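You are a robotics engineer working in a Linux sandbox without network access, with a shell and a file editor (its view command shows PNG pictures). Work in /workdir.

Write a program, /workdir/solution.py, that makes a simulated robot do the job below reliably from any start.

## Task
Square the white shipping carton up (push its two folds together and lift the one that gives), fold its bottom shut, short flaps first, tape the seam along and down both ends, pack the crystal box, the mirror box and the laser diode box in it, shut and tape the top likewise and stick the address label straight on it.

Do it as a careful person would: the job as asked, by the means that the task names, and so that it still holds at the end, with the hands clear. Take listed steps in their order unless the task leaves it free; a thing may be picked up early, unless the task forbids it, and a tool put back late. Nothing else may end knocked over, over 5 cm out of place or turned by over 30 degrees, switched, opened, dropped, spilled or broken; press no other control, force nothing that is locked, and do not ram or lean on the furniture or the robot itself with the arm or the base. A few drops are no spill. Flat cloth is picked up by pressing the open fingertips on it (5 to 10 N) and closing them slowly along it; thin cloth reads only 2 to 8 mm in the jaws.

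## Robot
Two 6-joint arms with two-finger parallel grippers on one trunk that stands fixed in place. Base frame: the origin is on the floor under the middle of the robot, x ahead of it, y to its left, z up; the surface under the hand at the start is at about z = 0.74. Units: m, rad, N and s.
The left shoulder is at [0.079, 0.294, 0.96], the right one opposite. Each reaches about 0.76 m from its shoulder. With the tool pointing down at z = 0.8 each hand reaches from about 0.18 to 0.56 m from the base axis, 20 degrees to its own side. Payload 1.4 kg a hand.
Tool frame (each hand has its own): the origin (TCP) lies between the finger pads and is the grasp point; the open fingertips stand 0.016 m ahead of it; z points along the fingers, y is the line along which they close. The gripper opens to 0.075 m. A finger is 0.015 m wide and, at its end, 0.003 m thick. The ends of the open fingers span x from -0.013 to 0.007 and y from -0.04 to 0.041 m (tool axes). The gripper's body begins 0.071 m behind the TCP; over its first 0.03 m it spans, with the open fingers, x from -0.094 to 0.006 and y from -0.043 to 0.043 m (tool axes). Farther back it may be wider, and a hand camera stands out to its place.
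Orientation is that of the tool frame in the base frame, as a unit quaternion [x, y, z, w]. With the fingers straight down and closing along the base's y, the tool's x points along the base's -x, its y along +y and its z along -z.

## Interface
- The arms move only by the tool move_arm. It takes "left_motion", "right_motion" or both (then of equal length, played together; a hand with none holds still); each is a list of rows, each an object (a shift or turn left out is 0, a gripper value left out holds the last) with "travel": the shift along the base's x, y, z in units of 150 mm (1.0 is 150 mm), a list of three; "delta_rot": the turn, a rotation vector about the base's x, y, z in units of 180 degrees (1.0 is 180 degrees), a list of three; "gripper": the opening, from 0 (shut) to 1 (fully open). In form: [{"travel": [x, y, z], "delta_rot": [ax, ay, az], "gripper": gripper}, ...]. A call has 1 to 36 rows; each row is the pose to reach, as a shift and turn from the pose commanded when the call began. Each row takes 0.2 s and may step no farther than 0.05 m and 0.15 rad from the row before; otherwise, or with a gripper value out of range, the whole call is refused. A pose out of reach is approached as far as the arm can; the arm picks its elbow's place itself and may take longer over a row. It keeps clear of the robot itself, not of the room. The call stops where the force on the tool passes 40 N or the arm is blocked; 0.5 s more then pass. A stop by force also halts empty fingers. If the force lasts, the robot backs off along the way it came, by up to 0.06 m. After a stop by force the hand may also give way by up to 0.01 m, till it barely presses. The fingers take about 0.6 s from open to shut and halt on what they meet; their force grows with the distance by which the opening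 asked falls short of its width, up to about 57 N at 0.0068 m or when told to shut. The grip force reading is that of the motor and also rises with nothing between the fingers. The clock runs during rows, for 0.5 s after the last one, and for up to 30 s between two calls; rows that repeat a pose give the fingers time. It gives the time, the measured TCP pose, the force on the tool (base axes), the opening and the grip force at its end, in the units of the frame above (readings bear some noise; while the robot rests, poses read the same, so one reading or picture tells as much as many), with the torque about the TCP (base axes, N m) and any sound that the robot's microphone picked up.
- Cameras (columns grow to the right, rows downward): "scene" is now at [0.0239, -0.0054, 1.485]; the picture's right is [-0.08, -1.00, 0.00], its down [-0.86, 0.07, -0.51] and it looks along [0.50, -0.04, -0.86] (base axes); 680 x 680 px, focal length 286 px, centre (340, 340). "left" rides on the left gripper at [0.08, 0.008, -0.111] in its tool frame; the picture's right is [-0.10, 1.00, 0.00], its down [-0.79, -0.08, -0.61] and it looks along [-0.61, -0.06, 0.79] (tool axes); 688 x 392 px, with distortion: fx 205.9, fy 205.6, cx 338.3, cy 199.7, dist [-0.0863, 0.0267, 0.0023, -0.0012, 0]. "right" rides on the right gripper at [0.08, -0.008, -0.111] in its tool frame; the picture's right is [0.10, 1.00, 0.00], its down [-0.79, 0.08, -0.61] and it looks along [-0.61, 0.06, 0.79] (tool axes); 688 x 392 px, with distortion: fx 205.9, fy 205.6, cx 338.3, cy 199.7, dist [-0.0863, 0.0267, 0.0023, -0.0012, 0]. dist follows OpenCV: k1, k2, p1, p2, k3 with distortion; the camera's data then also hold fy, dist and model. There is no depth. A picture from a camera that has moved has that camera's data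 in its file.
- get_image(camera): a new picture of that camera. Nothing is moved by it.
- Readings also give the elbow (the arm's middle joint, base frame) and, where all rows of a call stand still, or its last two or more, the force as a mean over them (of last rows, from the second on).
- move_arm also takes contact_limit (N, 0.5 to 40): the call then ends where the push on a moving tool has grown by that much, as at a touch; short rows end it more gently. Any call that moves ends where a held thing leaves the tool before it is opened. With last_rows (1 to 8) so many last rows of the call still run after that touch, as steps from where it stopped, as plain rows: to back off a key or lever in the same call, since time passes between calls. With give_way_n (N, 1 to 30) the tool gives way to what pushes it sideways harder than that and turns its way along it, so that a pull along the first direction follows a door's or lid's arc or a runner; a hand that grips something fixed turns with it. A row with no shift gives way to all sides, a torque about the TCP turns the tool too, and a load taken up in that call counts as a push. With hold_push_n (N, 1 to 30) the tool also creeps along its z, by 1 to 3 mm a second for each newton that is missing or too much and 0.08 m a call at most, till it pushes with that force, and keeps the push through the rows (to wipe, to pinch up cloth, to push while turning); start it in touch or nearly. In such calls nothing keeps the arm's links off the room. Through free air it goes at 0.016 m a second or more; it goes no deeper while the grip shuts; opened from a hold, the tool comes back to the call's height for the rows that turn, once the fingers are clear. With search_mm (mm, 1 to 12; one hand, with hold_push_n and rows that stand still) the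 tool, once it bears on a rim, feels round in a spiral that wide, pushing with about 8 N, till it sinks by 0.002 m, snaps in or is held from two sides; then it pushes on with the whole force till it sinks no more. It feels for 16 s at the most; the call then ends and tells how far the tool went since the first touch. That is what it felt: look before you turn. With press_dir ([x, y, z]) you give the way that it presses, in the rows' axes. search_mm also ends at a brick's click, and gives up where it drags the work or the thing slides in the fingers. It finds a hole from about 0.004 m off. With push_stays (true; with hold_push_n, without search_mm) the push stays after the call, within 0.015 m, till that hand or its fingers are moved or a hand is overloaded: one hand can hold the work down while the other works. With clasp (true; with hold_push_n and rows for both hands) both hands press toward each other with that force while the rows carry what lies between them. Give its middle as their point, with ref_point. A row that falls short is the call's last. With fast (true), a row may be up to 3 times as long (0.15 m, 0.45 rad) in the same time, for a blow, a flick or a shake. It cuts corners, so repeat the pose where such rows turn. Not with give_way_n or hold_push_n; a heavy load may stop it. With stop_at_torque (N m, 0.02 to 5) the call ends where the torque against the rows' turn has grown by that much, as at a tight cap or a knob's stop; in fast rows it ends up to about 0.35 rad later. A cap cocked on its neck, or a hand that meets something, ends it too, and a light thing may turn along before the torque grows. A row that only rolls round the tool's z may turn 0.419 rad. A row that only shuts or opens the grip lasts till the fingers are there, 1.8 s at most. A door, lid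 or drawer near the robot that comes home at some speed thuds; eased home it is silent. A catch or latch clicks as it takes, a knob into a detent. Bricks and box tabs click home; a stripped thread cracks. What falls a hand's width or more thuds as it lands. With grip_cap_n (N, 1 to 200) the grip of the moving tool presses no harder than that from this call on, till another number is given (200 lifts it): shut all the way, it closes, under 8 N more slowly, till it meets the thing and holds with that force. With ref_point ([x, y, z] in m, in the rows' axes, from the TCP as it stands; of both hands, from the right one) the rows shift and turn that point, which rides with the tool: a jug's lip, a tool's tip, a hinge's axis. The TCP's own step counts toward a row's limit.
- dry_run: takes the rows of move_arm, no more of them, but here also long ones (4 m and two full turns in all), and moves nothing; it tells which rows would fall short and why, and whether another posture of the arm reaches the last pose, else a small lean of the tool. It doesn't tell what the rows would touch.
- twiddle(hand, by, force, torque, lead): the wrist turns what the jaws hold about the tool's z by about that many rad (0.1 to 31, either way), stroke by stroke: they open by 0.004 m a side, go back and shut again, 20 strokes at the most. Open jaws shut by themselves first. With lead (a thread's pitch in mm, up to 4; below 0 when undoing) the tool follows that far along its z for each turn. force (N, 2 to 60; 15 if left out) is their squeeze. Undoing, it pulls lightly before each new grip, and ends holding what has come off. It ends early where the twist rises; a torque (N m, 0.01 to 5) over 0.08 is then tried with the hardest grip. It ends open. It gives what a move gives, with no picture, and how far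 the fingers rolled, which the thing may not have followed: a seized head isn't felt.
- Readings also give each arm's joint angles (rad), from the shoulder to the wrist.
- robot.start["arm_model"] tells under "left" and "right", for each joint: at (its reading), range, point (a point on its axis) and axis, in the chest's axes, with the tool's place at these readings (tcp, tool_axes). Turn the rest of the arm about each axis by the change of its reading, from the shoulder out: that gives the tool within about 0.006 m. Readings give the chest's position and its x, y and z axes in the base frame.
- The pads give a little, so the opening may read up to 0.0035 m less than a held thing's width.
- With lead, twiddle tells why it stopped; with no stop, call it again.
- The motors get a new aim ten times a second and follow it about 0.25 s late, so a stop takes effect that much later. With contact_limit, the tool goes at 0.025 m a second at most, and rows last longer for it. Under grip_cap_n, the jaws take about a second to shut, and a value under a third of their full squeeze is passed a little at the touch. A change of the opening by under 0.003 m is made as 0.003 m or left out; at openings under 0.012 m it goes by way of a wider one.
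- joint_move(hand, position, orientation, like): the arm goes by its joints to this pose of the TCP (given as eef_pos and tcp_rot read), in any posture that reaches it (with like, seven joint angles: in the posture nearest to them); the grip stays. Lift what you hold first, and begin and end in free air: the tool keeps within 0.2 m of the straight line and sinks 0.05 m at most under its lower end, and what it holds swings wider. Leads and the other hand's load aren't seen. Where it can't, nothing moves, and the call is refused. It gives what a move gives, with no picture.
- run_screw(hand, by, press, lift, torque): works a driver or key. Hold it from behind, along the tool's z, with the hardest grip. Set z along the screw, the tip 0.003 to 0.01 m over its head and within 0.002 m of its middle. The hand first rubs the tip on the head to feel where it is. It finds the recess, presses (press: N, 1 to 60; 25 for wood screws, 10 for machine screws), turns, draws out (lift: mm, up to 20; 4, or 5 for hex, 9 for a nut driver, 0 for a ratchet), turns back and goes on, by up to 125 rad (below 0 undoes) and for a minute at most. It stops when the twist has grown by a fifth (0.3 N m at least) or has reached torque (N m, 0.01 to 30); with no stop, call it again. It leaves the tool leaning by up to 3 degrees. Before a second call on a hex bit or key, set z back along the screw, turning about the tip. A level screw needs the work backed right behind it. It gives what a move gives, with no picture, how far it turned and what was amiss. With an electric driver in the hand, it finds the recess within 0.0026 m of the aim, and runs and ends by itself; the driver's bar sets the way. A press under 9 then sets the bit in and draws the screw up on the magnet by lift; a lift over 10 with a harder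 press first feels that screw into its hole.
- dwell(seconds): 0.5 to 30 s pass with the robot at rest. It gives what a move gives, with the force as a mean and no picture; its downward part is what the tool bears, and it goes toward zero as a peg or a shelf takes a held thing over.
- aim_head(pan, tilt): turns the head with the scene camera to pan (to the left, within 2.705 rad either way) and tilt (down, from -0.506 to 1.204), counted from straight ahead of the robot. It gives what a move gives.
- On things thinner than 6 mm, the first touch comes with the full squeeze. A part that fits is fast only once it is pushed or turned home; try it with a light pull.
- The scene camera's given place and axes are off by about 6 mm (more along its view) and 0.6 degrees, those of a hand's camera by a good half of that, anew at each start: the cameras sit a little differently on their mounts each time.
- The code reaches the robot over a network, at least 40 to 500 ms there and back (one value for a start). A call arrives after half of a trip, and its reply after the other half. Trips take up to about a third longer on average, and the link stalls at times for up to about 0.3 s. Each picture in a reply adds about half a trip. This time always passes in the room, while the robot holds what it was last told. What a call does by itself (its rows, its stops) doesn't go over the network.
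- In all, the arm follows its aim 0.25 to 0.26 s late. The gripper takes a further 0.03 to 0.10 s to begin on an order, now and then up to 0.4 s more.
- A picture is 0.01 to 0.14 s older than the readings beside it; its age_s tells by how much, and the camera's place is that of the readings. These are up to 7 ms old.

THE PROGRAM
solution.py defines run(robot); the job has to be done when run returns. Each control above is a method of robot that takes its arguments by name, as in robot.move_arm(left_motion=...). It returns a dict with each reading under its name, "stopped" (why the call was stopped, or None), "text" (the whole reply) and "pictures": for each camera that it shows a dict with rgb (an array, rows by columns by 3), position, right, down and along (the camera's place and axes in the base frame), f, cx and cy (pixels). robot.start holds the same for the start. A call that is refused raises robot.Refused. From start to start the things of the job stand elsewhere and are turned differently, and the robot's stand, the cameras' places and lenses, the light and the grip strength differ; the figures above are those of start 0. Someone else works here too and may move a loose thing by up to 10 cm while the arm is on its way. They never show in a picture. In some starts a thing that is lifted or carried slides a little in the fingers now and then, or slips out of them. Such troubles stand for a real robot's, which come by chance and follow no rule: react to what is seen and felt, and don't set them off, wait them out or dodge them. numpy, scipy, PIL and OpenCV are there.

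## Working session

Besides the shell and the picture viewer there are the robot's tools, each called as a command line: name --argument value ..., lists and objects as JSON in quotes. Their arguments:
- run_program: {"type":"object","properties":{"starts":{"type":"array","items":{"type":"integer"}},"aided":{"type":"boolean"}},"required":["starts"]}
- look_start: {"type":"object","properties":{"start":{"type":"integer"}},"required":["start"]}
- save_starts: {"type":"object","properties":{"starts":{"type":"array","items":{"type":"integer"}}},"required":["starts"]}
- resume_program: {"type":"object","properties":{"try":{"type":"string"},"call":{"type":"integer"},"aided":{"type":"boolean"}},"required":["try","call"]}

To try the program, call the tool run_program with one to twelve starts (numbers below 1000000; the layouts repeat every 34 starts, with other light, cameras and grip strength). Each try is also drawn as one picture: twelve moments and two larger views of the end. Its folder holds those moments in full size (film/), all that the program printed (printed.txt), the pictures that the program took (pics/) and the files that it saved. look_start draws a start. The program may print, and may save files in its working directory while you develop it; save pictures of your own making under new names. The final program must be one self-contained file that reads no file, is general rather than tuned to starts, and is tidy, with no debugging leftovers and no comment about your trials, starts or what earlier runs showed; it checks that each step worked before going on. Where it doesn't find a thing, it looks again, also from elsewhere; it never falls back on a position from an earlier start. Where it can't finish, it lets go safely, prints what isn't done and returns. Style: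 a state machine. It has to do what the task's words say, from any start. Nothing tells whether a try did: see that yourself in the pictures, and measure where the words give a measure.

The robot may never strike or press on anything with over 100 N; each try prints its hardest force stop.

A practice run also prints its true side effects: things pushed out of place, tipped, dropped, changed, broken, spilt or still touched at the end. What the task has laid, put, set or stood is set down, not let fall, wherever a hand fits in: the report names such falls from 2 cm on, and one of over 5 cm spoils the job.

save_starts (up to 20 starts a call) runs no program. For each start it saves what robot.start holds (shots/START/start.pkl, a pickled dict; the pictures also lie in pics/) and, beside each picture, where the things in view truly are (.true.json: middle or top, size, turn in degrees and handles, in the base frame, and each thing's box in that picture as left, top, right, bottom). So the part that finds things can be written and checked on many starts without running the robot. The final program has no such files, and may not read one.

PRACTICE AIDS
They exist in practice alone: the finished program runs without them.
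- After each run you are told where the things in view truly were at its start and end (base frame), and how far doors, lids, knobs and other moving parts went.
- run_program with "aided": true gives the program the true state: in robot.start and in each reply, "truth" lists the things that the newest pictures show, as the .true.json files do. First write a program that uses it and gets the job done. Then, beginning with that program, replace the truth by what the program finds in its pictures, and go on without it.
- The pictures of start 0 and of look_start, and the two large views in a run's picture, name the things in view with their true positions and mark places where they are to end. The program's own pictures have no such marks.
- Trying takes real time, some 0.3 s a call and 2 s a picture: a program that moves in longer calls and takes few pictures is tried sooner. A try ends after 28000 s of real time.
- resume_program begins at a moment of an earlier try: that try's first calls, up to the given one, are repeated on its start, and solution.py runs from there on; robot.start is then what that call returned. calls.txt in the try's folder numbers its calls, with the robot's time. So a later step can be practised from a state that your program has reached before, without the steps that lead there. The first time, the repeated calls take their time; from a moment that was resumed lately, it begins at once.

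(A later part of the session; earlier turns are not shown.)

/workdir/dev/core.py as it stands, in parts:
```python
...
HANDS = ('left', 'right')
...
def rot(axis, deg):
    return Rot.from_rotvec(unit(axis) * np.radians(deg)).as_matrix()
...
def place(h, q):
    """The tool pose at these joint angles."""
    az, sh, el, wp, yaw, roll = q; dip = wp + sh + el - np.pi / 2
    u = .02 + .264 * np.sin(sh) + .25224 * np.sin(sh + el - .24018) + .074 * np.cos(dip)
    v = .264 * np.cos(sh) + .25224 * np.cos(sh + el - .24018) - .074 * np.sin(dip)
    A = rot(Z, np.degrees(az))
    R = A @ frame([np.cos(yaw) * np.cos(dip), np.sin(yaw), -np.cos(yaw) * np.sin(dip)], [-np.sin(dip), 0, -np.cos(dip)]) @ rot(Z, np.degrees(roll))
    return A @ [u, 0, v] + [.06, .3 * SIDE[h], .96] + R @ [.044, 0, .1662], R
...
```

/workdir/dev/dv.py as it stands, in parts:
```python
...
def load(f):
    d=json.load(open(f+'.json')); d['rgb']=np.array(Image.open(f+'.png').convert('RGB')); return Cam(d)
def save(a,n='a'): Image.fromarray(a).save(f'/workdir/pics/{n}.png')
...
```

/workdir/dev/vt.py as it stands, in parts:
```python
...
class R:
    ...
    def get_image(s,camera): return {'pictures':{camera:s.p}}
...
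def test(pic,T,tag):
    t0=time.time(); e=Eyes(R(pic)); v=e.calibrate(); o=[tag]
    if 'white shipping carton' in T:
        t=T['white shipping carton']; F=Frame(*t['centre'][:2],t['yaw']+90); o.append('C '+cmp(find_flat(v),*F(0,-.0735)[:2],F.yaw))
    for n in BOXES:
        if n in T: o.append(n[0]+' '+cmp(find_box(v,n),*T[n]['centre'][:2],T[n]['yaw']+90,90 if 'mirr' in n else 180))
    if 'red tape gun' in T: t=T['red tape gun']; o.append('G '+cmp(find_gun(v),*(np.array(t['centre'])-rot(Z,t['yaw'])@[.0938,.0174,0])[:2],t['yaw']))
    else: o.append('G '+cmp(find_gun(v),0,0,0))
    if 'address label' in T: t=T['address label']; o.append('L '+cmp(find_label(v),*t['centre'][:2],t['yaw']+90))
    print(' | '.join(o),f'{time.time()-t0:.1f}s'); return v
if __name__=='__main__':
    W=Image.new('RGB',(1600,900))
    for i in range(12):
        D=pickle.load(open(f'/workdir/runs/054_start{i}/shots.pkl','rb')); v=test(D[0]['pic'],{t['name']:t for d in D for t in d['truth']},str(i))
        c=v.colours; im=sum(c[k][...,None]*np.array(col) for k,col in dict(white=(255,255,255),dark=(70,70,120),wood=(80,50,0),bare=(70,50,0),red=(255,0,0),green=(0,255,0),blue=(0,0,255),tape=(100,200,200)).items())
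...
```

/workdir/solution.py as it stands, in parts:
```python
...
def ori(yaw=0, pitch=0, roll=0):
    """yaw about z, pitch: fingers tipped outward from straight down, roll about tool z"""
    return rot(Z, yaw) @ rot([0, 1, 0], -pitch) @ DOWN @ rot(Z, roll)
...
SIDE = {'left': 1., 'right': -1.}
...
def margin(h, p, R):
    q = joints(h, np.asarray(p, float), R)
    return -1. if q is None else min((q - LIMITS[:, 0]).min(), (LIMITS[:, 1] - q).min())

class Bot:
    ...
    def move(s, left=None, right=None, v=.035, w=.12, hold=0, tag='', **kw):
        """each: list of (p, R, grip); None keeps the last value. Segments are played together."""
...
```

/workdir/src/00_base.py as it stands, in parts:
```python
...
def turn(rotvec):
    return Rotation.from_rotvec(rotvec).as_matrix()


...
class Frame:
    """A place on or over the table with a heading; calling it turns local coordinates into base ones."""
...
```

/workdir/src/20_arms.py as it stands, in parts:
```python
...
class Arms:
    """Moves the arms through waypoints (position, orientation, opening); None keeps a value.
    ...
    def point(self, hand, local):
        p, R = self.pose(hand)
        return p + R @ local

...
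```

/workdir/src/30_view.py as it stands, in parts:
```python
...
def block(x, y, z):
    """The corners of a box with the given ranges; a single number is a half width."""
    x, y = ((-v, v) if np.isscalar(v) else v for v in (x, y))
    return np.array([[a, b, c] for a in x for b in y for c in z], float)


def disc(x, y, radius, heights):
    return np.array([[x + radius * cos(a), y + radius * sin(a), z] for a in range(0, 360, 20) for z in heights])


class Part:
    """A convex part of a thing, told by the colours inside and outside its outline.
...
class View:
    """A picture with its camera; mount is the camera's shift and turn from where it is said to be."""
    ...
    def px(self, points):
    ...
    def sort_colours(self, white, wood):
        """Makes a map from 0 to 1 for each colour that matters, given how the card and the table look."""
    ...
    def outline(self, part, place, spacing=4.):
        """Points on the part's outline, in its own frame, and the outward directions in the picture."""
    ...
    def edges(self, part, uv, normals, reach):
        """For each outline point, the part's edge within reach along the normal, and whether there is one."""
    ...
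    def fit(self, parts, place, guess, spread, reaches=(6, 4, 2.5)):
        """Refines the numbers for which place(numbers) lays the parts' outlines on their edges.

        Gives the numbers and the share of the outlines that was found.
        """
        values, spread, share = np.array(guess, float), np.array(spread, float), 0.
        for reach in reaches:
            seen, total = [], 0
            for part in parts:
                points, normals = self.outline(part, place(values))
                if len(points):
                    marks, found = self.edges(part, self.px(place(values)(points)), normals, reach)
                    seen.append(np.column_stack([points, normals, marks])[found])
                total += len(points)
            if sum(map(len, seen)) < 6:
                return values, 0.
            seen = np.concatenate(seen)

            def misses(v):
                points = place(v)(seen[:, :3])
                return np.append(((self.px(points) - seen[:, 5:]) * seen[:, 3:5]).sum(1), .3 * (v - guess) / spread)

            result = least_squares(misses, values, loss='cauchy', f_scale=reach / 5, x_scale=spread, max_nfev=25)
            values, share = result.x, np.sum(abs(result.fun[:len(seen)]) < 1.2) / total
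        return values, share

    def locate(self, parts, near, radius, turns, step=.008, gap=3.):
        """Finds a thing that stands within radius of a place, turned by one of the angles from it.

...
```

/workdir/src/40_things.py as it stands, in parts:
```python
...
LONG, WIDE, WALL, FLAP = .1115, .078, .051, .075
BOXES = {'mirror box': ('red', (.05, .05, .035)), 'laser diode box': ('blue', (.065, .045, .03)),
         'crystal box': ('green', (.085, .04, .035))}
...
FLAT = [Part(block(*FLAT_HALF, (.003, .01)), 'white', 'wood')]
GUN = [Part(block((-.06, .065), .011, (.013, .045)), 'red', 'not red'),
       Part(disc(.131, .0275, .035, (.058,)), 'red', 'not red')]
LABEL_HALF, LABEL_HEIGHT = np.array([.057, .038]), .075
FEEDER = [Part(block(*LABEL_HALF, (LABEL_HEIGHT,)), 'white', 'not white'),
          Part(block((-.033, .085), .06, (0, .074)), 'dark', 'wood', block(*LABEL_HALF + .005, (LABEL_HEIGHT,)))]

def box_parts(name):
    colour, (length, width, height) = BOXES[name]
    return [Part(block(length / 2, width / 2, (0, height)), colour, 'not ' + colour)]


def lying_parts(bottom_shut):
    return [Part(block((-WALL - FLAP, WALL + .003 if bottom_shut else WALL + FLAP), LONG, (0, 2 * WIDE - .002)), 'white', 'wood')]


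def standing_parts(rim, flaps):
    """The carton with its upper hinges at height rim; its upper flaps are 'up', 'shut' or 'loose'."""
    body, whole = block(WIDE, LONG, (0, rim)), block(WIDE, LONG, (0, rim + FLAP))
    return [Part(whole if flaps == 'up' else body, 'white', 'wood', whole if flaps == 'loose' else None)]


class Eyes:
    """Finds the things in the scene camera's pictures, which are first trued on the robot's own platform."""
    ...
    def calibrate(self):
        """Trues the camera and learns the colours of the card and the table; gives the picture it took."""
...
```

View /workdir/pics/a.png

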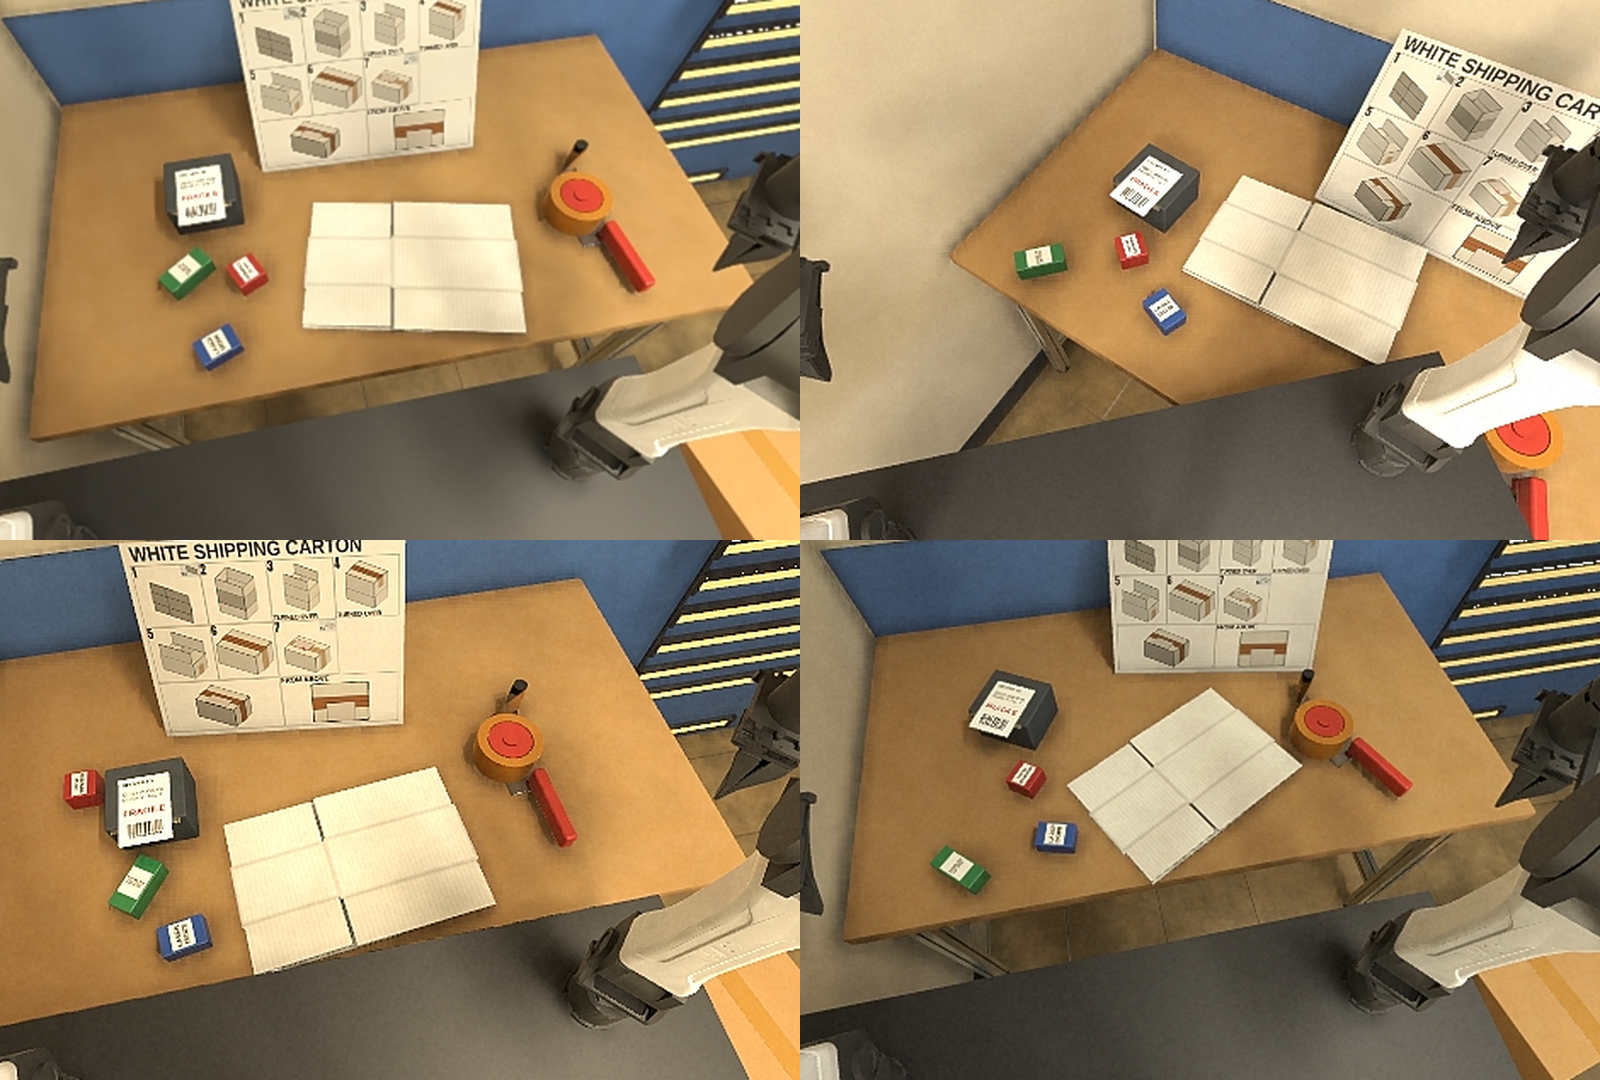

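```bash
cd /workdir/dev; cat e3.py; echo; cat e21.py; grep -n "def clasp_R" -A6 *.py | cut -c1-200; grep -n "^DOWN" *.py; cat ../runs/010*/solution.py | tail -22 | cut -c1-220; head -3 ../runs/054_start0/calls.txt; cat ../runs/054_start0/printed.txt | head; python3 - <<'P'
import json
T=json.load(open(sorted(__import__('glob').glob('/workdir/shots/20/pics/*scene*.true.json'))[0]))['things']
for t in T[6:]: print({k:v for k,v in t.items() if k in('name','now','shut_open','centre')})
P
```

```text
def settle(b,h,p,R,n=2,**kw):
    for i in range(n):
        pm,Rm=b.pose(h); pc,Rc=b.cmd[h]
        b.go(h,pc+p-pm,R@Rm.T@Rc,**kw)
ROLLER=np.array([.2345,-.0325,0])
GX=-.012
def gunR(t,e):
    """gun axes for travel t and handle elevation e"""
    x=-(np.cos(np.radians(e))*t+np.sin(np.radians(e))*Z); z=np.cross(Z,t)
    return np.column_stack([x,np.cross(z,x),z])
TG=np.diag([1.,-1,-1])
def tool(roller,t,e):
    G=gunR(t,e); return roller-G@(ROLLER-[GX,0,-.004]),G@TG
def run(robot):
    b=Bot(robot); Y=np.array([0,1.,0])
    p,R=b.pose('right')
    robot.joint_move(hand='right',position=[.5,-.3,1.09],orientation=Rot.from_matrix(ori(0,85)).as_quat().tolist()); b.cmd['right']=(np.array([.5,-.3,1.09]),ori(0,85))
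    def press(y,e,d,**k):
        p,R=tool(np.array([.45,y,.765-d]),Y,e); b.go('right',p,rot([0,1,0],d*60)@R,tag=f'y{y} e{e} d{d}',**k)
    press(-.35,90,-.07); press(-.35,90,.07,v=.006); press(-.28,90,.07,v=.006); b.look('left'); 
    press(-.35,90,.07,v=.006); b.look('left')
    press(-.33,115,.04,v=.006,w=.04); press(-.33,128,.04,v=.006,w=.04);press(-.26,128,.04,v=.006); b.look('left'); b.look('scene')
    press(-.26,50,.02,v=.01,w=.05); press(-.18,50,.02,v=.006); b.look('left'); b.look('scene')

import pickle
def run(robot):
    b=Bot(robot); D=[]
    def shot(cam,tag):
        r=robot.get_image(camera=cam); D.append(dict(tag=tag,cam=cam,pic=r['pictures'][cam],truth=r.get('truth'),read={k:v for k,v in b.r.items() if k.startswith(('left_','right_','chest','head'))}))
    print(robot.start['head pan, tilt'])
    robot.aim_head(pan=-.2,tilt=1.1)
    b.move(left=[([.24,.31,1.0],ori(0,5),0)],right=[([.22,-.48,1.0],ori(-45,5),0)],hold=1); shot('scene','home')
    b.move(left=[([.33,.15,.95],ori(-45,40)),([.38,.02,.86],ori(-70,50))],right=[([.33,-.35,.95],ori(45,40)),([.38,-.2,.86],ori(70,50))],hold=1); shot('scene','c1')
    b.move(left=[([.48,.02,.93],ori(-70,50))],right=[([.48,-.2,.93],ori(70,50))],hold=1); shot('scene','c2')
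    b.move(left=[([.32,-.02,.93],ori(-90,45))],right=[([.32,-.2,.93],ori(90,45))],hold=1); shot('scene','c3')
    b.move(left=[([.38,.2,.93],ori(0,15),.075)],right=[([.38,-.42,.93],ori(0,15),.075)],hold=1); shot('left','h');shot('right','h')
    pickle.dump(D,open('shots.pkl','wb'))
flip.py:1:def clasp_R(M, s, th, beta=60, out=1):
flip.py-2-    """s=+1 left hand. th: 0 = hand above the axis, 90 = hand on the near side"""
flip.py-3-    d = M @ [np.sin(np.radians(th)), 0, -np.cos(np.radians(th))]; inn = -s * M[:, 1]
flip.py-4-    cb, sb = np.cos(np.radians(beta)), np.sin(np.radians(beta))
flip.py-5-    return frame(cb * d + sb * inn, out * (sb * d - cb * inn))
core.py:13:DOWN = np.diag([-1., 1., -1.])
def tr(b, more=()):
    T = TR(b); o = '   T:'
    if 'carton' in T: t = T['carton']; o += f" C{t['centre']} y{t['yaw']} t{t['tilt']}"
    for k, t in T.items():
        if 'now' in t: o += ' ' + ''.join(w[:2] if i == 0 else w[0] for i, w in enumerate(k.split()[1:3])) + f"={t['now']:.0f}"
        if k in more: o += f" {k[:8]}{t['centre']} y{t['yaw']} t{t['tilt']}"
    print(o)
def run(robot):
    b=Bot(robot); b.verbose=False
    b.look('scene'); t=b.truth['carton']; C=np.array(t['centre']); C[2]=.74; yaw=t['yaw']+90
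    M=rot(Z,yaw); u=-M[:,1]  # u: to the right
    LF=C-.11*u; RF=C+.26*u; H=C+.11*u
    RL=M@rot([1,0,0],-55)@DOWN; RR=ori(yaw-90,0)
    tipL=lambda p: p-RL@[0,0,.016]
    tipR=lambda p: p-RR@[.007,0,.016]
    b.go('left',tipL(LF-.002*u+.006*Z),RL)
    arc=lambda a: tipR(H+.15*(np.cos(np.radians(a))*u+np.sin(np.radians(a))*Z)-.03*Z+(.02*u if a<45 else -.005*u))
    for A,T in ((90,8),(105,1),(120,1),(140,1)):
        b.move(right=[(arc(a),) for a in range(65 if A==90 else 30,A+1,5)],v=.012); b.r=robot.dwell(seconds=T); tr(b); print(b.force('right'))
        if A>110: b.look('scene')
        b.move(right=[(arc(a),) for a in range(A,29,-5)],v=.012); tr(b); b.r=robot.dwell(seconds=10); tr(b)
    b.look('scene')
1 1.1 s aim_head
2 4.1 s move_arm
3 4.2 s get_image
[-0.077, 1.04]
[4.1]  l: p[0.242, 0.311, 1.0] e[2, 1, 0] a0.3 F[1.3, -1.2, 0.7] g0.0000/40.7 r: p[0.22, -0.48, 1.0] e[0, 0, 0] a0.5 F[-0.9, 1.0, -0.6] g0.0000/44.1 
[9.1]  l: p[0.379, 0.023, 0.862] e[-1, 3, 2] a0.5 F[-2.1, 0.2, 0.2] g0.0000/40.6 r: p[0.381, -0.2, 0.862] e[1, -1, 2] a0.4 F[-1.3, 0.3, 1.1] g0.0000/43.9 
[10.8]  l: p[0.478, 0.018, 0.93] e[-2, -2, 0] a0.3 F[-5.5, 1.8, -0.7] g0.0000/40.5 r: p[0.479, -0.202, 0.93] e[-1, -2, 0] a0.1 F[-0.8, 1.3, -0.1] g0.0000/43.8 
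[12.7]  l: p[0.319, -0.023, 0.93] e[-1, -3, 0] a0.4 F[0.3, -1.1, 0.5] g0.0000/40.8 r: p[0.323, -0.202, 0.93] e[3, -2, 0] a0.4 F[1.8, -0.7, -0.1] g0.0000/43.9 
[16.4]  l: p[0.38, 0.197, 0.931] e[0, -3, 1] a0.5 F[1.7, -0.3, 0.4] g0.0749/0.0 r: p[0.381, -0.42, 0.93] e[1, 0, 0] a0.4 F[-0.6, 1.8, -0.6] g0.0749/0.0 
{'name': 'white shipping carton front bottom flap', 'centre': [0.321, -0.114, 0.742], 'now': 0.0, 'shut_open': [90.0, 0.0]}
{'name': 'white shipping carton left bottom flap', 'centre': [0.324, -0.079, 0.748], 'now': 0.0, 'shut_open': [90.0, 0.0]}
{'name': 'white shipping carton back bottom flap', 'centre': [0.326, -0.264, 0.751], 'now': 0.0, 'shut_open': [90.0, 0.0]}
{'name': 'white shipping carton left wall', 'centre': [0.409, -0.076, 0.748], 'now': 2.0, 'shut_open': [90.0, 0.0]}
{'name': 'white shipping carton back wall', 'centre': [0.415, -0.261, 0.751], 'now': 178.0, 'shut_open': [90.0, 0.0]}
{'name': 'white shipping carton left top flap', 'centre': [0.493, -0.073, 0.748], 'now': 0.0, 'shut_open': [90.0, 0.0]}
{'name': 'white shipping carton front top flap', 'centre': [0.498, -0.108, 0.742], 'now': 0.0, 'shut_open': [90.0, 0.0]}
{'name': 'white shipping carton back top flap', 'centre': [0.503, -0.258, 0.751], 'now': 0.0, 'shut_open': [90.0, 0.0]}
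{'name': 'label feeder', 'centre': [0.604, 0.119, 0.777]}
```

```bash
cd /workdir; for r in 008 009; do echo "## $r"; sed -n '/^def run/,$p' runs/$r*/solution.py | cut -c1-220; tail -8 runs/$r*/printed.txt | cut -c1-160; done; cat runs/010*/printed.txt | cut -c1-160 | tail -22
```

```text
## 008
def run(robot):
    b=Bot(robot)
    b.move(left=[([.27,.33,.98],ori(0,10),0)],right=[([.27,-.4,.98],ori(-30,10))])
    b.look('scene'); t=b.truth['carton']; C=np.array(t['centre']); C[2]=.74; yaw=t['yaw']+90
    M=rot(Z,yaw); u=-M[:,1]  # u: to the right
    LF=C-.11*u; RF=C+.26*u; H=C+.11*u
    RL=M@rot([1,0,0],-35)@DOWN; RR=ori(yaw-90,0)
    tipL=lambda p: p-RL@[0,0,.016]
    tipR=lambda p: p-RR@[.007,0,.016]
    b.move(left=[(tipL(LF-.025*u+.08*Z),RL)],right=[(tipR(RF+.02*u+.12*Z),RR)])
    b.move(left=[(tipL(LF-.025*u-.002*Z),RL)],right=[(tipR(RF+.02*u-.002*Z),RR)],v=.015); b.look('left'); b.look('right'); b.look('scene')
    b.move(left=[(tipL(LF+.002*u-.002*Z),RL)],right=[(tipR(RF-.012*u-.002*Z),RR)],v=.005); tr(b)
    for a in (5,10,20,35,50,70,90):
        b.go('right',tipR(H+.15*(np.cos(np.radians(a))*u+np.sin(np.radians(a))*Z)-.015*u-(.002+a*.0002)*Z),v=.006); tr(b)
        if a in (10,35,90): b.look('scene')
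    b.go('right',b.cmd['right'][0]+.06*u,v=.006); tr(b); b.look('scene')
    b.r=robot.dwell(seconds=5); tr(b)
   T: C[0.416, -0.104, 0.772] y-89.0 t16 lew=2 leb=0 baw=178 let=0 frb=0 bat=0 frt=0 bab=0
[24.8]  r: p[0.423, -0.337, 0.884] e[7, -73, 3] a15.5 F[-0.9, -16.2, 4.3] g0.0750/0.0 
   T: C[0.417, -0.097, 0.78] y-90.0 t20 lew=2 leb=0 baw=178 let=0 frb=0 bat=0 frt=0 bab=0
[27.4]  r: p[0.421, -0.223, 0.893] e[8, -10, 7] a3.9 F[1.4, -0.8, 1.1] g0.0750/0.1 
   T: C[0.418, -0.102, 0.744] y-90.0 t1 lew=90 leb=0 let=0 baw=90 frb=1 bat=0 bab=0 frt=0
[30.8]  r: p[0.417, -0.277, 0.885] e[1, -4, -1] a1.6 F[-1.6, -0.5, -1.2] g0.0750/0.0 
   T: C[0.417, -0.101, 0.745] y-90.0 t2 lew=68 leb=0 let=0 rib=-0 baw=112 frb=1 bat=0 bab=0
   T: C[0.417, -0.101, 0.745] y-90.0 t2 lew=68 leb=0 let=0 rib=-0 baw=112 frb=1 bat=0 bab=0
## 009
def run(robot):
    b=Bot(robot); b.verbose=False
    b.go('right',b.cmd['right'][0]+[0,-.09,0],v=.006); tr(b)
    b.r=robot.dwell(seconds=5); tr(b)
    b.look('scene'); t=b.truth['carton']; C=np.array(t['centre']); C[2]=.74; yaw=t['yaw']+90
    M=rot(Z,yaw); u=-M[:,1]  # u: to the right
    LF=C-.11*u; RF=C+.26*u; H=C+.11*u
    RL=M@rot([1,0,0],-55)@DOWN; RR=ori(yaw-90,0)
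    tipL=lambda p: p-RL@[0,0,.016]
    tipR=lambda p: p-RR@[.007,0,.016]
    b.go('left',tipL(LF+.002*u+.004*Z),RL)
    arc=lambda a: tipR(H+.15*(np.cos(np.radians(a))*u+np.sin(np.radians(a))*Z)-.005*u-.02*Z)
    for A,T in ((90,5),(105,1),(120,1)):
        b.move(right=[(arc(a),) for a in range(40,A+1,5)],v=.012); b.r=robot.dwell(seconds=T); tr(b); print(b.force('right'))
        b.move(right=[(arc(a),) for a in range(A,39,-5)],v=.012); tr(b); b.r=robot.dwell(seconds=10); tr(b)
    b.look('scene')
   T: C[0.415, -0.123, 0.742] y-91.0 t0 lew=28 baw=152 let=0 leb=0 bab=0 bat=0 frt=0 frb=1 rib=-0
[-0.9 -1.5 -0.8]
   T: C[0.415, -0.123, 0.742] y-91.0 t0 baw=152 lew=28 rib=-0 let=0 bat=0 bab=0 leb=0 frt=0 frb=1
   T: C[0.415, -0.123, 0.742] y-91.0 t0 baw=152 lew=28 rib=-0 let=0 bat=0 bab=0 leb=0 frt=0 frb=1
   T: C[0.415, -0.123, 0.742] y-91.0 t0 lew=28 let=0 baw=152 leb=0 bab=0 bat=0 frt=0 frb=1 rib=-0
[-0.8  0.4 -0.2]
   T: C[0.415, -0.123, 0.742] y-91.0 t0 baw=152 lew=28 rib=-0 let=0 bat=0 bab=0 leb=0 frt=0 frb=1
   T: C[0.415, -0.123, 0.742] y-91.0 t0 baw=152 lew=28 rib=-0 let=0 bat=0 bab=0 leb=0 frt=0 frb=1
   T: C[0.419, -0.104, 0.744] y-89.0 t2 lew=93 rib=-0 leb=0 let=0 baw=87 bat=0 bab=0 frb=1
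[-0.8 -1.9 -0.3]
   T: C[0.417, -0.105, 0.742] y-90.0 t0 lew=43 let=0 leb=0 rib=-0 frb=1 baw=137 bab=0 bat=0
   T: C[0.417, -0.106, 0.742] y-90.0 t0 lew=43 let=0 leb=0 rib=-0 frb=1 baw=137 bab=0 bat=0
   T: C[0.418, -0.097, 0.793] y-90.0 t26 lew=79 rib=-0 let=0 leb=0 frb=1 baw=101 bat=0 bab=0
[-1.8 -6.   2.4]
   T: C[0.42, -0.107, 0.742] y-88.0 t0 lew=44 rib=-0 let=0 leb=0 frb=1 baw=136 bab=0 bat=0
   T: C[0.42, -0.107, 0.742] y-88.0 t0 lew=43 rib=-0 let=0 leb=0 frb=1 baw=137 bab=0 bat=0
   T: C[0.41, -0.109, 0.744] y-94.0 t1 lew=123 leb=0 let=7 rib=-0 baw=57 frb=1 bab=0 bat=-2
[-1.  -5.5  3.4]
   T: C[0.411, -0.107, 0.742] y-94.0 t0 lew=70 leb=0 let=1 riw=70 rit=0 frb=1 rib=-0 baw=110 bat=-1
   T: C[0.411, -0.107, 0.742] y-94.0 t0 lew=70 leb=0 let=1 riw=70 rit=0 frb=1 rib=-0 baw=110 bat=-1
   T: C[0.409, -0.114, 0.749] y-94.0 t4 riw=135 lew=135 rit=3 let=7 leb=0 rib=-0 baw=45 bat=-4 frb=1 bab=0
[ -1.7 -14.   11.2]
   T: C[0.41, -0.103, 0.744] y-94.0 t1 lew=90 let=1 leb=0 riw=90 frb=1 rit=2 rib=-0 baw=90 bat=-1
   T: C[0.409, -0.104, 0.744] y-94.0 t1 lew=90 let=1 leb=0 riw=90 frb=1 rit=2 rib=-0 baw=90 bat=-1
```

```bash
cd /workdir; python3 - <<'P'
import re
s=open('src/30_view.py').read()
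old=s[s.index("            def misses(v):"):s.index("        return values, share\n")]
new='''            def misses(v):
                return ((self.px(place(v)(seen[:, :3])) - seen[:, 5:]) * seen[:, 3:5]).sum(1)

            def costs(v, scale=reach / 6):
                miss = misses(v) / scale
                return np.append(np.sign(miss) * np.sqrt(np.log1p(miss ** 2)), (v - guess) / spread)

            values = least_squares(costs, values, x_scale=spread, max_nfev=25).x
            share = np.sum(abs(misses(values)) < 1.2) / total
'''
s=s.replace(old,new)
open('src/30_view.py','w').write(s)
s=open('src/40_things.py').read()
old=s[s.index("def lying_parts"):s.index("def standing_parts")]
new='''def lying_parts(opening=90, bottom_shut=False):
    """The carton on a long wall, with its end walls raised by the angle opening."""
    lower = block((-WALL - FLAP, WALL + .003 if bottom_shut else WALL + FLAP), LONG, (.002,))
    upper = lower + (2 * WIDE - .004) * np.array([0, -cos(opening), sin(opening)])
    return [Part(np.vstack([lower, upper]), 'white', 'wood')]


'''
s=s.replace(old,new)
open('src/40_things.py','w').write(s)
P
cd dev; python3 vt.py
```

```text
0 | C  -1  -0  0.6 | m  -0   1 -2.9 | l  -0   1  0.8 | c  -1   1  0.9 | G   0   5  2.6 | L  -4   0  0.4 1.1s
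1 | C  -1   0  0.8 | m  -2  -1 -4.1 | l  -3   1  0.9 | c  -1  -1 -1.1 | G  -3   8  0.3 | L  -5   0  0.5 1.0s
2 | C  -3   1  1.3 | m  -3   1 -1.8 | l  -1   1 -0.3 | c  -3   0  2.2 | G None | L  -5   3  0.7 1.1s
3 | C  -1   0  1.2 | m  99 -599 -32.9 | l  -3  -2  3.2 | c  -3  -1  1.7 | G  -3   8  0.6 | L  -6  -1  0.4 1.0s
4 | C  -1  -0  1.2 | m  -2   1 -1.2 | l  -2  -1  0.6 | c  -1   0  0.3 | G  -2   7  1.1 | L  -5   1  1.1 1.0s
5 | C  -2   0  0.8 | m  -4   1  0.5 | l  -3  -1  0.0 | c  -2   0 -0.0 | G  -2   4  2.0 | L  -7  -1  0.6 1.1s
6 | C  -2  -0  0.7 | m  -2   0  2.5 | l  -1  -0  0.9 | c  -3  -2  1.2 | G  -2   5  2.7 | L  -5  -1  0.6 1.1s
7 | C  -1  -0  0.5 | m  -2  -1  1.8 | l  -3  -2 -0.1 | c  -2   0  0.8 | G  -4   9  0.4 | L  -5  -0  0.3 1.0s
8 | C  -1  -0  1.0 | m  -2  -1 -2.7 | l  -1  -2  0.2 | c  -3  -1  0.1 | G  -3   8  0.0 | L  -4  -1 -0.1 1.0s
9 | C  -3  -0  0.4 | m  -5  -3  1.1 | l  -2  -1  0.3 | c  -4  -0 -0.2 | G  -3   7 -0.6 | L  -6  -1  0.4 1.1s
10 | C  -1  -0  0.9 | m  -2  -0  2.4 | l  -1   1  2.8 | c  -3  -2  0.1 | G  -6   7  0.6 | L  -4  -1 -0.2 1.0s
11 | C  -1  -1  0.2 | m  -3   0  0.3 | l  -1   0 -1.2 | c  -3  -2  0.2 | G  -2   8  0.7 | L  -6   0  0.8 1.2s
```

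```bash
cd /workdir/dev; cat > pf.py <<'P'
from vt import *
S=[]
for i in range(12):
    D=pickle.load(open(f'/workdir/runs/054_start{i}/shots.pkl','rb')); e=Eyes(R(D[0]['pic'])); v=e.calibrate(); T={t['name']:t for d in D for t in d['truth']}
    hv={d['cam']:View(d['pic']).sort_colours(e.white,e.wood) for d in D if d['cam']!='scene'}
    S.append((v,T,hv))
def pf(model,p0,cases):
    p=np.array(p0,float)
    for reach in (5,3,2.5):
        obs=[]
        for v,F in cases:
            for k,part in enumerate(model(p)):
                pts,n=v.outline(part,F)
                if not len(pts): continue
                m,ok=v.edges(part,v.px(F(pts)),n,reach)
                # barycentric-ish: express as nearest edge of corners
                C=part.corners; W=np.linalg.lstsq(np.c_[C,np.ones(len(C))].T,np.c_[pts,np.ones(len(pts))].T,rcond=None)[0].T
                obs.append((v,F,k,W[ok],n[ok],m[ok]))
        def res(p):
            P=model(p); return np.concatenate([((v.px(F(W@P[k].corners))-m)*n).sum(1) for v,F,k,W,n,m in obs if len(W)]+[(p-p0)*100])
        p=least_squares(res,p,loss='cauchy',f_scale=.5,x_scale=.01).x
        print(reach,p.round(4).tolist(),np.median(abs(res(p))).round(2),len(res(p)))
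    return p
if __name__=='__main__':
    def gf(t): return Frame(*(np.array(t['centre'])-rot(Z,t['yaw'])@[.0938,.0174,0])[:2],t['yaw'])
    print([ (t['handles'],gf(t).p.round(3)) for v,T,h in S[:4] for t in [T.get('red tape gun')] if t])
    cases=[(v,gf(T['red tape gun'])) for v,T,h in S if 'red tape gun' in T]
    hc=[(h['right'],gf(T['red tape gun'])) for v,T,h in S if 'red tape gun' in T]
    m=lambda p:[Part(block(p[0:2],p[2:4],p[4:6]),'red','not red'),Part(disc(*p[6:9],(p[9],)),'red','not red')]
    pf(m,[-.06,.065,-.011,.011,.013,.045,.131,.0275,.035,.058],cases)
    pf(m,[-.06,.065,-.011,.011,.013,.045,.131,.0275,.035,.058],cases+hc)
    cases=[(v,Frame(*T['address label']['centre'][:2],T['address label']['yaw']+90)) for v,T,h in S if 'address label' in T]
    m=lambda p:[Part(block(p[0:2],p[2:4],(.075,)),'white','not white'),Part(block(p[4:6],p[6:8],(0,p[8])),'dark','wood',block(*LABEL_HALF+.005,(.075,)))]
    pf(m,[-.057,.057,-.038,.038,-.033,.085,-.06,.06,.074],cases)
    from PIL import ImageDraw
    W=Image.new('RGB',(1376,784))
    for j,(i,cam) in enumerate(((0,'left'),(0,'right'),(5,'left'),(7,'right'))):
        v=S[i][2][cam]; im=Image.fromarray(v.rgb.astype('uint8')); d=ImageDraw.Draw(im); T=S[i][1]
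        L=[(p,gf(T['red tape gun'])) for p in GUN]+[(box_parts(n)[0],Frame(*T[n]['centre'][:2],T[n]['yaw']+90)) for n in BOXES]+[(p,Frame(*T['address label']['centre'][:2],T['address label']['yaw']+90)) for p in FEEDER]
        for p,F in L:
            for q in v.px(F(v.outline(p,F)[0])): d.point(tuple(q),fill=(0,255,255))
        W.paste(im.rotate(180),((j%2)*688,(j//2)*392))
    W.save('/workdir/pics/a.png')
P
python3 pf.py
```

```text
[([[0.345, -0.557, 0.769]], array([ 0.345, -0.558,  0.74 ])), ([[0.389, -0.5, 0.769]], array([ 0.389, -0.5  ,  0.74 ])), ([[-0.077, -0.494, 0.769]], array([-0.077, -0.494,  0.74 ])), ([[0.465, -0.52, 0.769]], array([ 0.465, -0.519,  0.74 ]))]
5 [-0.0581, 0.0696, -0.0064, 0.0127, 0.0114, 0.0399, 0.1295, 0.0292, 0.0384, 0.0497] 0.19 599
3 [-0.0582, 0.0696, -0.0062, 0.0129, 0.0115, 0.04, 0.13, 0.0287, 0.0389, 0.049] 0.17 612
2.5 [-0.0582, 0.0696, -0.0062, 0.0129, 0.0115, 0.04, 0.1298, 0.0289, 0.0389, 0.0493] 0.16 604
5 [-0.0571, 0.072, -0.012, 0.0081, 0.0054, 0.0329, 0.1292, 0.03, 0.0381, 0.0516] 0.65 1237
3 [-0.0567, 0.0722, -0.0117, 0.0088, 0.0059, 0.0328, 0.1293, 0.0299, 0.0387, 0.051] 0.42 1058
2.5 [-0.0566, 0.0719, -0.0114, 0.0088, 0.0057, 0.0333, 0.1292, 0.0301, 0.0387, 0.0513] 0.39 994
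5 [-0.0618, 0.0537, -0.039, 0.0373, -0.0262, 0.0812, -0.0592, 0.0587, 0.0709] 0.24 840
3 [-0.0617, 0.0537, -0.0392, 0.0373, -0.0262, 0.0811, -0.0593, 0.0586, 0.0711] 0.24 838
2.5 [-0.0617, 0.0537, -0.0392, 0.0373, -0.0262, 0.0811, -0.0593, 0.0586, 0.0711] 0.24 836
```

View /workdir/pics/a.png

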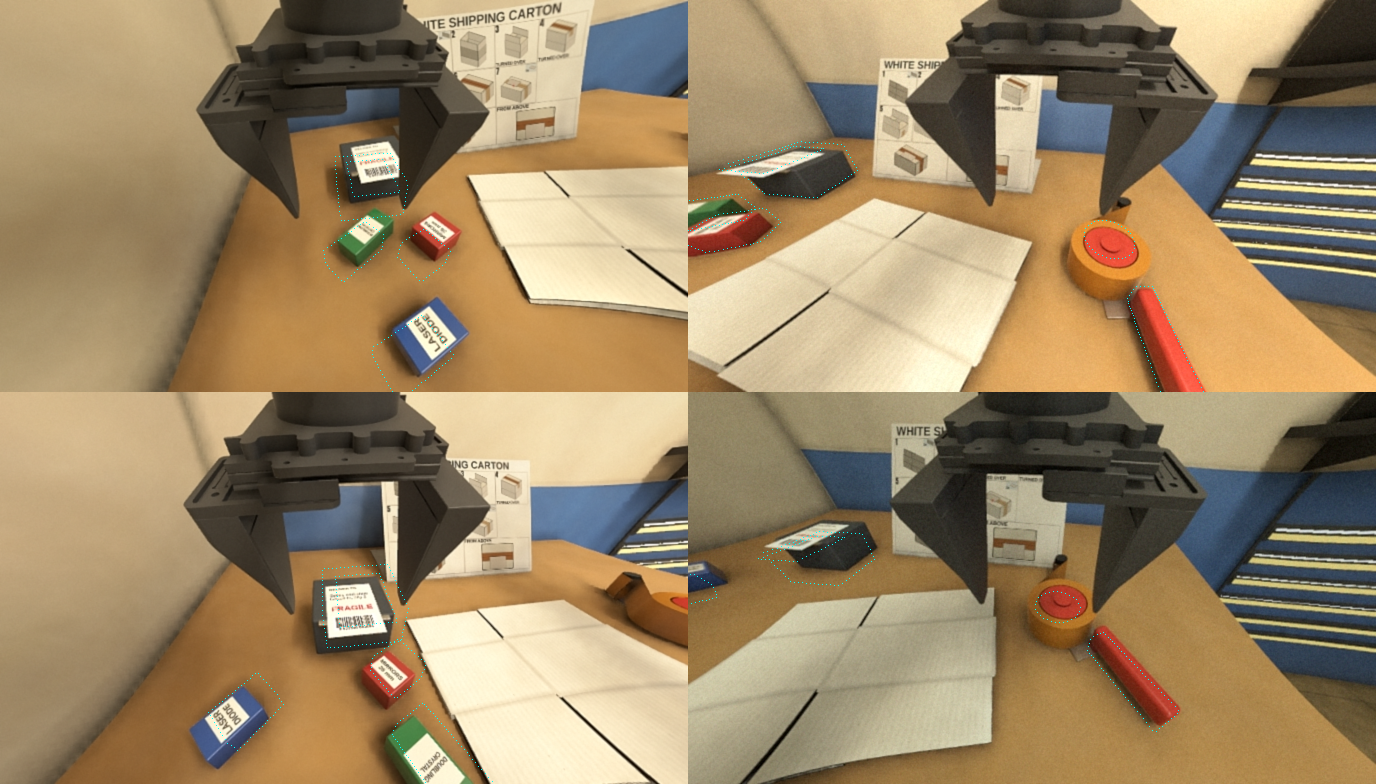

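```bash
cd /workdir; python3 - <<'P'
s=open('src/40_things.py').read()
s=s.replace('''GUN = [Part(block((-.06, .065), .011, (.013, .045)), 'red', 'not red'),
       Part(disc(.131, .0275, .035, (.058,)), 'red', 'not red')]''','''GUN = [Part(block((-.058, .07), (-.008, .012), (.013, .041)), 'red', 'not red'),
       Part(disc(.13, .029, .039, (.05,)), 'red', 'not red')]''')
s=s.replace('''FEEDER = [Part(block(*LABEL_HALF, (LABEL_HEIGHT,)), 'white', 'not white'),
          Part(block((-.033, .085), .06, (0, .074)), 'dark', 'wood', block(*LABEL_HALF + .005, (LABEL_HEIGHT,)))]''','''FEEDER = [Part(block((-.06, .055), LABEL_HALF[1], (LABEL_HEIGHT,)), 'white', 'not white'),
          Part(block((-.025, .083), .059, (0, .071)), 'dark', 'wood', block(*LABEL_HALF + .007, (LABEL_HEIGHT,)))]''')
open('src/40_things.py','w').write(s)
P
cd dev; cat > hc.py <<'P'
from pf import *
np.set_printoptions(suppress=True,linewidth=200)
for i,(v0,T,h) in enumerate(S):
    D=pickle.load(open(f'/workdir/runs/054_start{i}/shots.pkl','rb')); o=f'{i:2d}'
    if 'white shipping carton' not in T: continue
    t=T['white shipping carton']; F=Frame(*t['centre'][:2],t['yaw']+90); F=Frame(*F(0,-.0735)[:2],F.yaw)
    L=[(FLAT[0],F)]+[(box_parts(n)[0],Frame(*T[n]['centre'][:2],T[n]['yaw']+90)) for n in BOXES if n in T]
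    if 'red tape gun' in T: t=T['red tape gun']; L+=[(p,Frame(*t['handles'][0][:2],t['yaw'])) for p in GUN]
    t=T['address label']; L+=[(FEEDER[0],Frame(*t['centre'][:2],t['yaw']+90))]
    for cam in HANDS:
        v=h[cam]; rd=D[-1]['read']; p=np.array(rd[cam+'_eef_pos'])
        parts=[Part(F(q.corners),q.inside,q.outside) for q,F in L]
        parts=[q for q in parts if ((q.corners-v.p)@v.R[:,2]).min()>.03 and abs(v.px(q.corners.mean(0))-v.centre)[0]<330]
        place=lambda m:(lambda P:p+(P-p-m[:3])@turn(m[3:]))
        m,sh=v.fit(parts,place,np.zeros(6),[.008]*3+[.06]*3,(30,20,12,8,5,3,2.5))
        o+=f' | {cam[0]} {sh:.2f} {(m[:3]*1e3).round().astype(int)} {np.degrees(m[3:]).round(1)}'
    print(o)
P
python3 hc.py
```

```text
 0 | l 0.50 [ 2  8 -1] [ 5.2  5.3 -1.1] | r 0.53 [ 0  5 -4] [-0.1 -3.  -0.3]
 1 | l 0.57 [-3 -2  5] [ 1.6 -1.9 -2.2] | r 0.69 [3 4 0] [-1.1  0.5  1.1]
 2 | l 0.66 [-7  0 -1] [ 0.5  0.7 -2.7] | r 0.45 [ 6  3 -1] [ 2.9 -0.3 -1.3]
 3 | l 0.69 [1 4 4] [1.4 0.7 1. ] | r 0.75 [-7  7  6] [ 3.5  0.5 -1.4]
 4 | l 0.55 [-5  0  5] [-0.   0.3 -2.8] | r 0.67 [-6  7  6] [-0.1  1.7 -1.5]
 5 | l 0.47 [  2 -10   4] [-1.4 -3.1 -1.5] | r 0.58 [ 0  5 -7] [-0.7  1.1  7.1]
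 6 | l 0.62 [ 3  0 -3] [-1.1  0.3  1. ] | r 0.72 [ 1  7 -5] [ 3.4  2.7 -1.8]
 7 | l 0.59 [-3  0  5] [-1.   0.6  1.3] | r 0.69 [ 5  4 -9] [0.1 3.4 1.7]
 8 | l 0.65 [ 0 -4  0] [ 1.   1.6 -1.2] | r 0.66 [-1  2  1] [-0.9  1.   0.7]
 9 | l 0.32 [-5 -2 -3] [1.4 0.4 1.9] | r 0.48 [3 6 4] [2.4 6.  0.8]
10 | l 0.65 [-1 -7 12] [ 0.2 -5.3  6. ] | r 0.71 [ 4  2 -3] [0.8 1.7 0.5]
11 | l 0.66 [-7  4  7] [ 0.2  3.2 -1.6] | r 0.73 [-1 -3 -1] [ 1.8  0.  -0.5]
```

```bash
cd /workdir; cat > dev/b.sh <<'P'
#!/bin/bash
# usage: b.sh devfile  -> library part of src + a dev experiment
cd /workdir; cat src/[0-4]*.py dev/$1 > solution.py; python3 -m py_compile solution.py
P
chmod +x dev/b.sh; cat > dev/x1.py <<'P'

import pickle
def run(robot):
    a=Arms(robot); D=[]
    def shot(cam):
        r=robot.get_image(camera=cam); D.append(dict(cam=cam,pic=r['pictures'][cam],truth=r.get('truth'),read={k:v for k,v in a.last.items() if k.startswith(('left_','right_','chest','head'))},aim=dict(a.aim)))
    robot.aim_head(pan=-.2,tilt=1.1)
    HOME={'left':([.24,.31,1.0],ori(0,5),OPEN),'right':([.22,-.48,1.0],ori(-45,5),OPEN)}
    a.move(**{h:[HOME[h]] for h in HANDS},hold=1); shot('scene')
    P=[(.36,.2,.93,-30,15,0),(.35,.08,.90,-90,45,0),(.38,-.03,.92,-90,20,0),(.33,-.05,.92,0,5,0),(.33,.1,.88,-45,10,0),(.40,.02,.88,-40,35,-70),(.40,.02,.88,-40,35,60),(.30,.12,.95,-90,55,0),(.42,.15,.9,-110,20,0),(.28,.0,.9,-30,0,0),(.36,.2,.93,-30,15,0)]
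    for h in HANDS:
        s=SIDE[h]
        for x,y,z,yaw,pi,ro in P:
            w=([x,y if s>0 else -.2-y,z],ori(s*yaw,pi,s*ro),OPEN)
            if margin(h,*w)<.03: continue
            a.move(**{h:[w]},by_joints=True,hold=1); shot(h)
        a.move(**{h:[HOME[h]]},by_joints=True)
    pickle.dump(D,open('shots.pkl','wb'))
P
dev/b.sh x1.py
```

```text
(no output)
```

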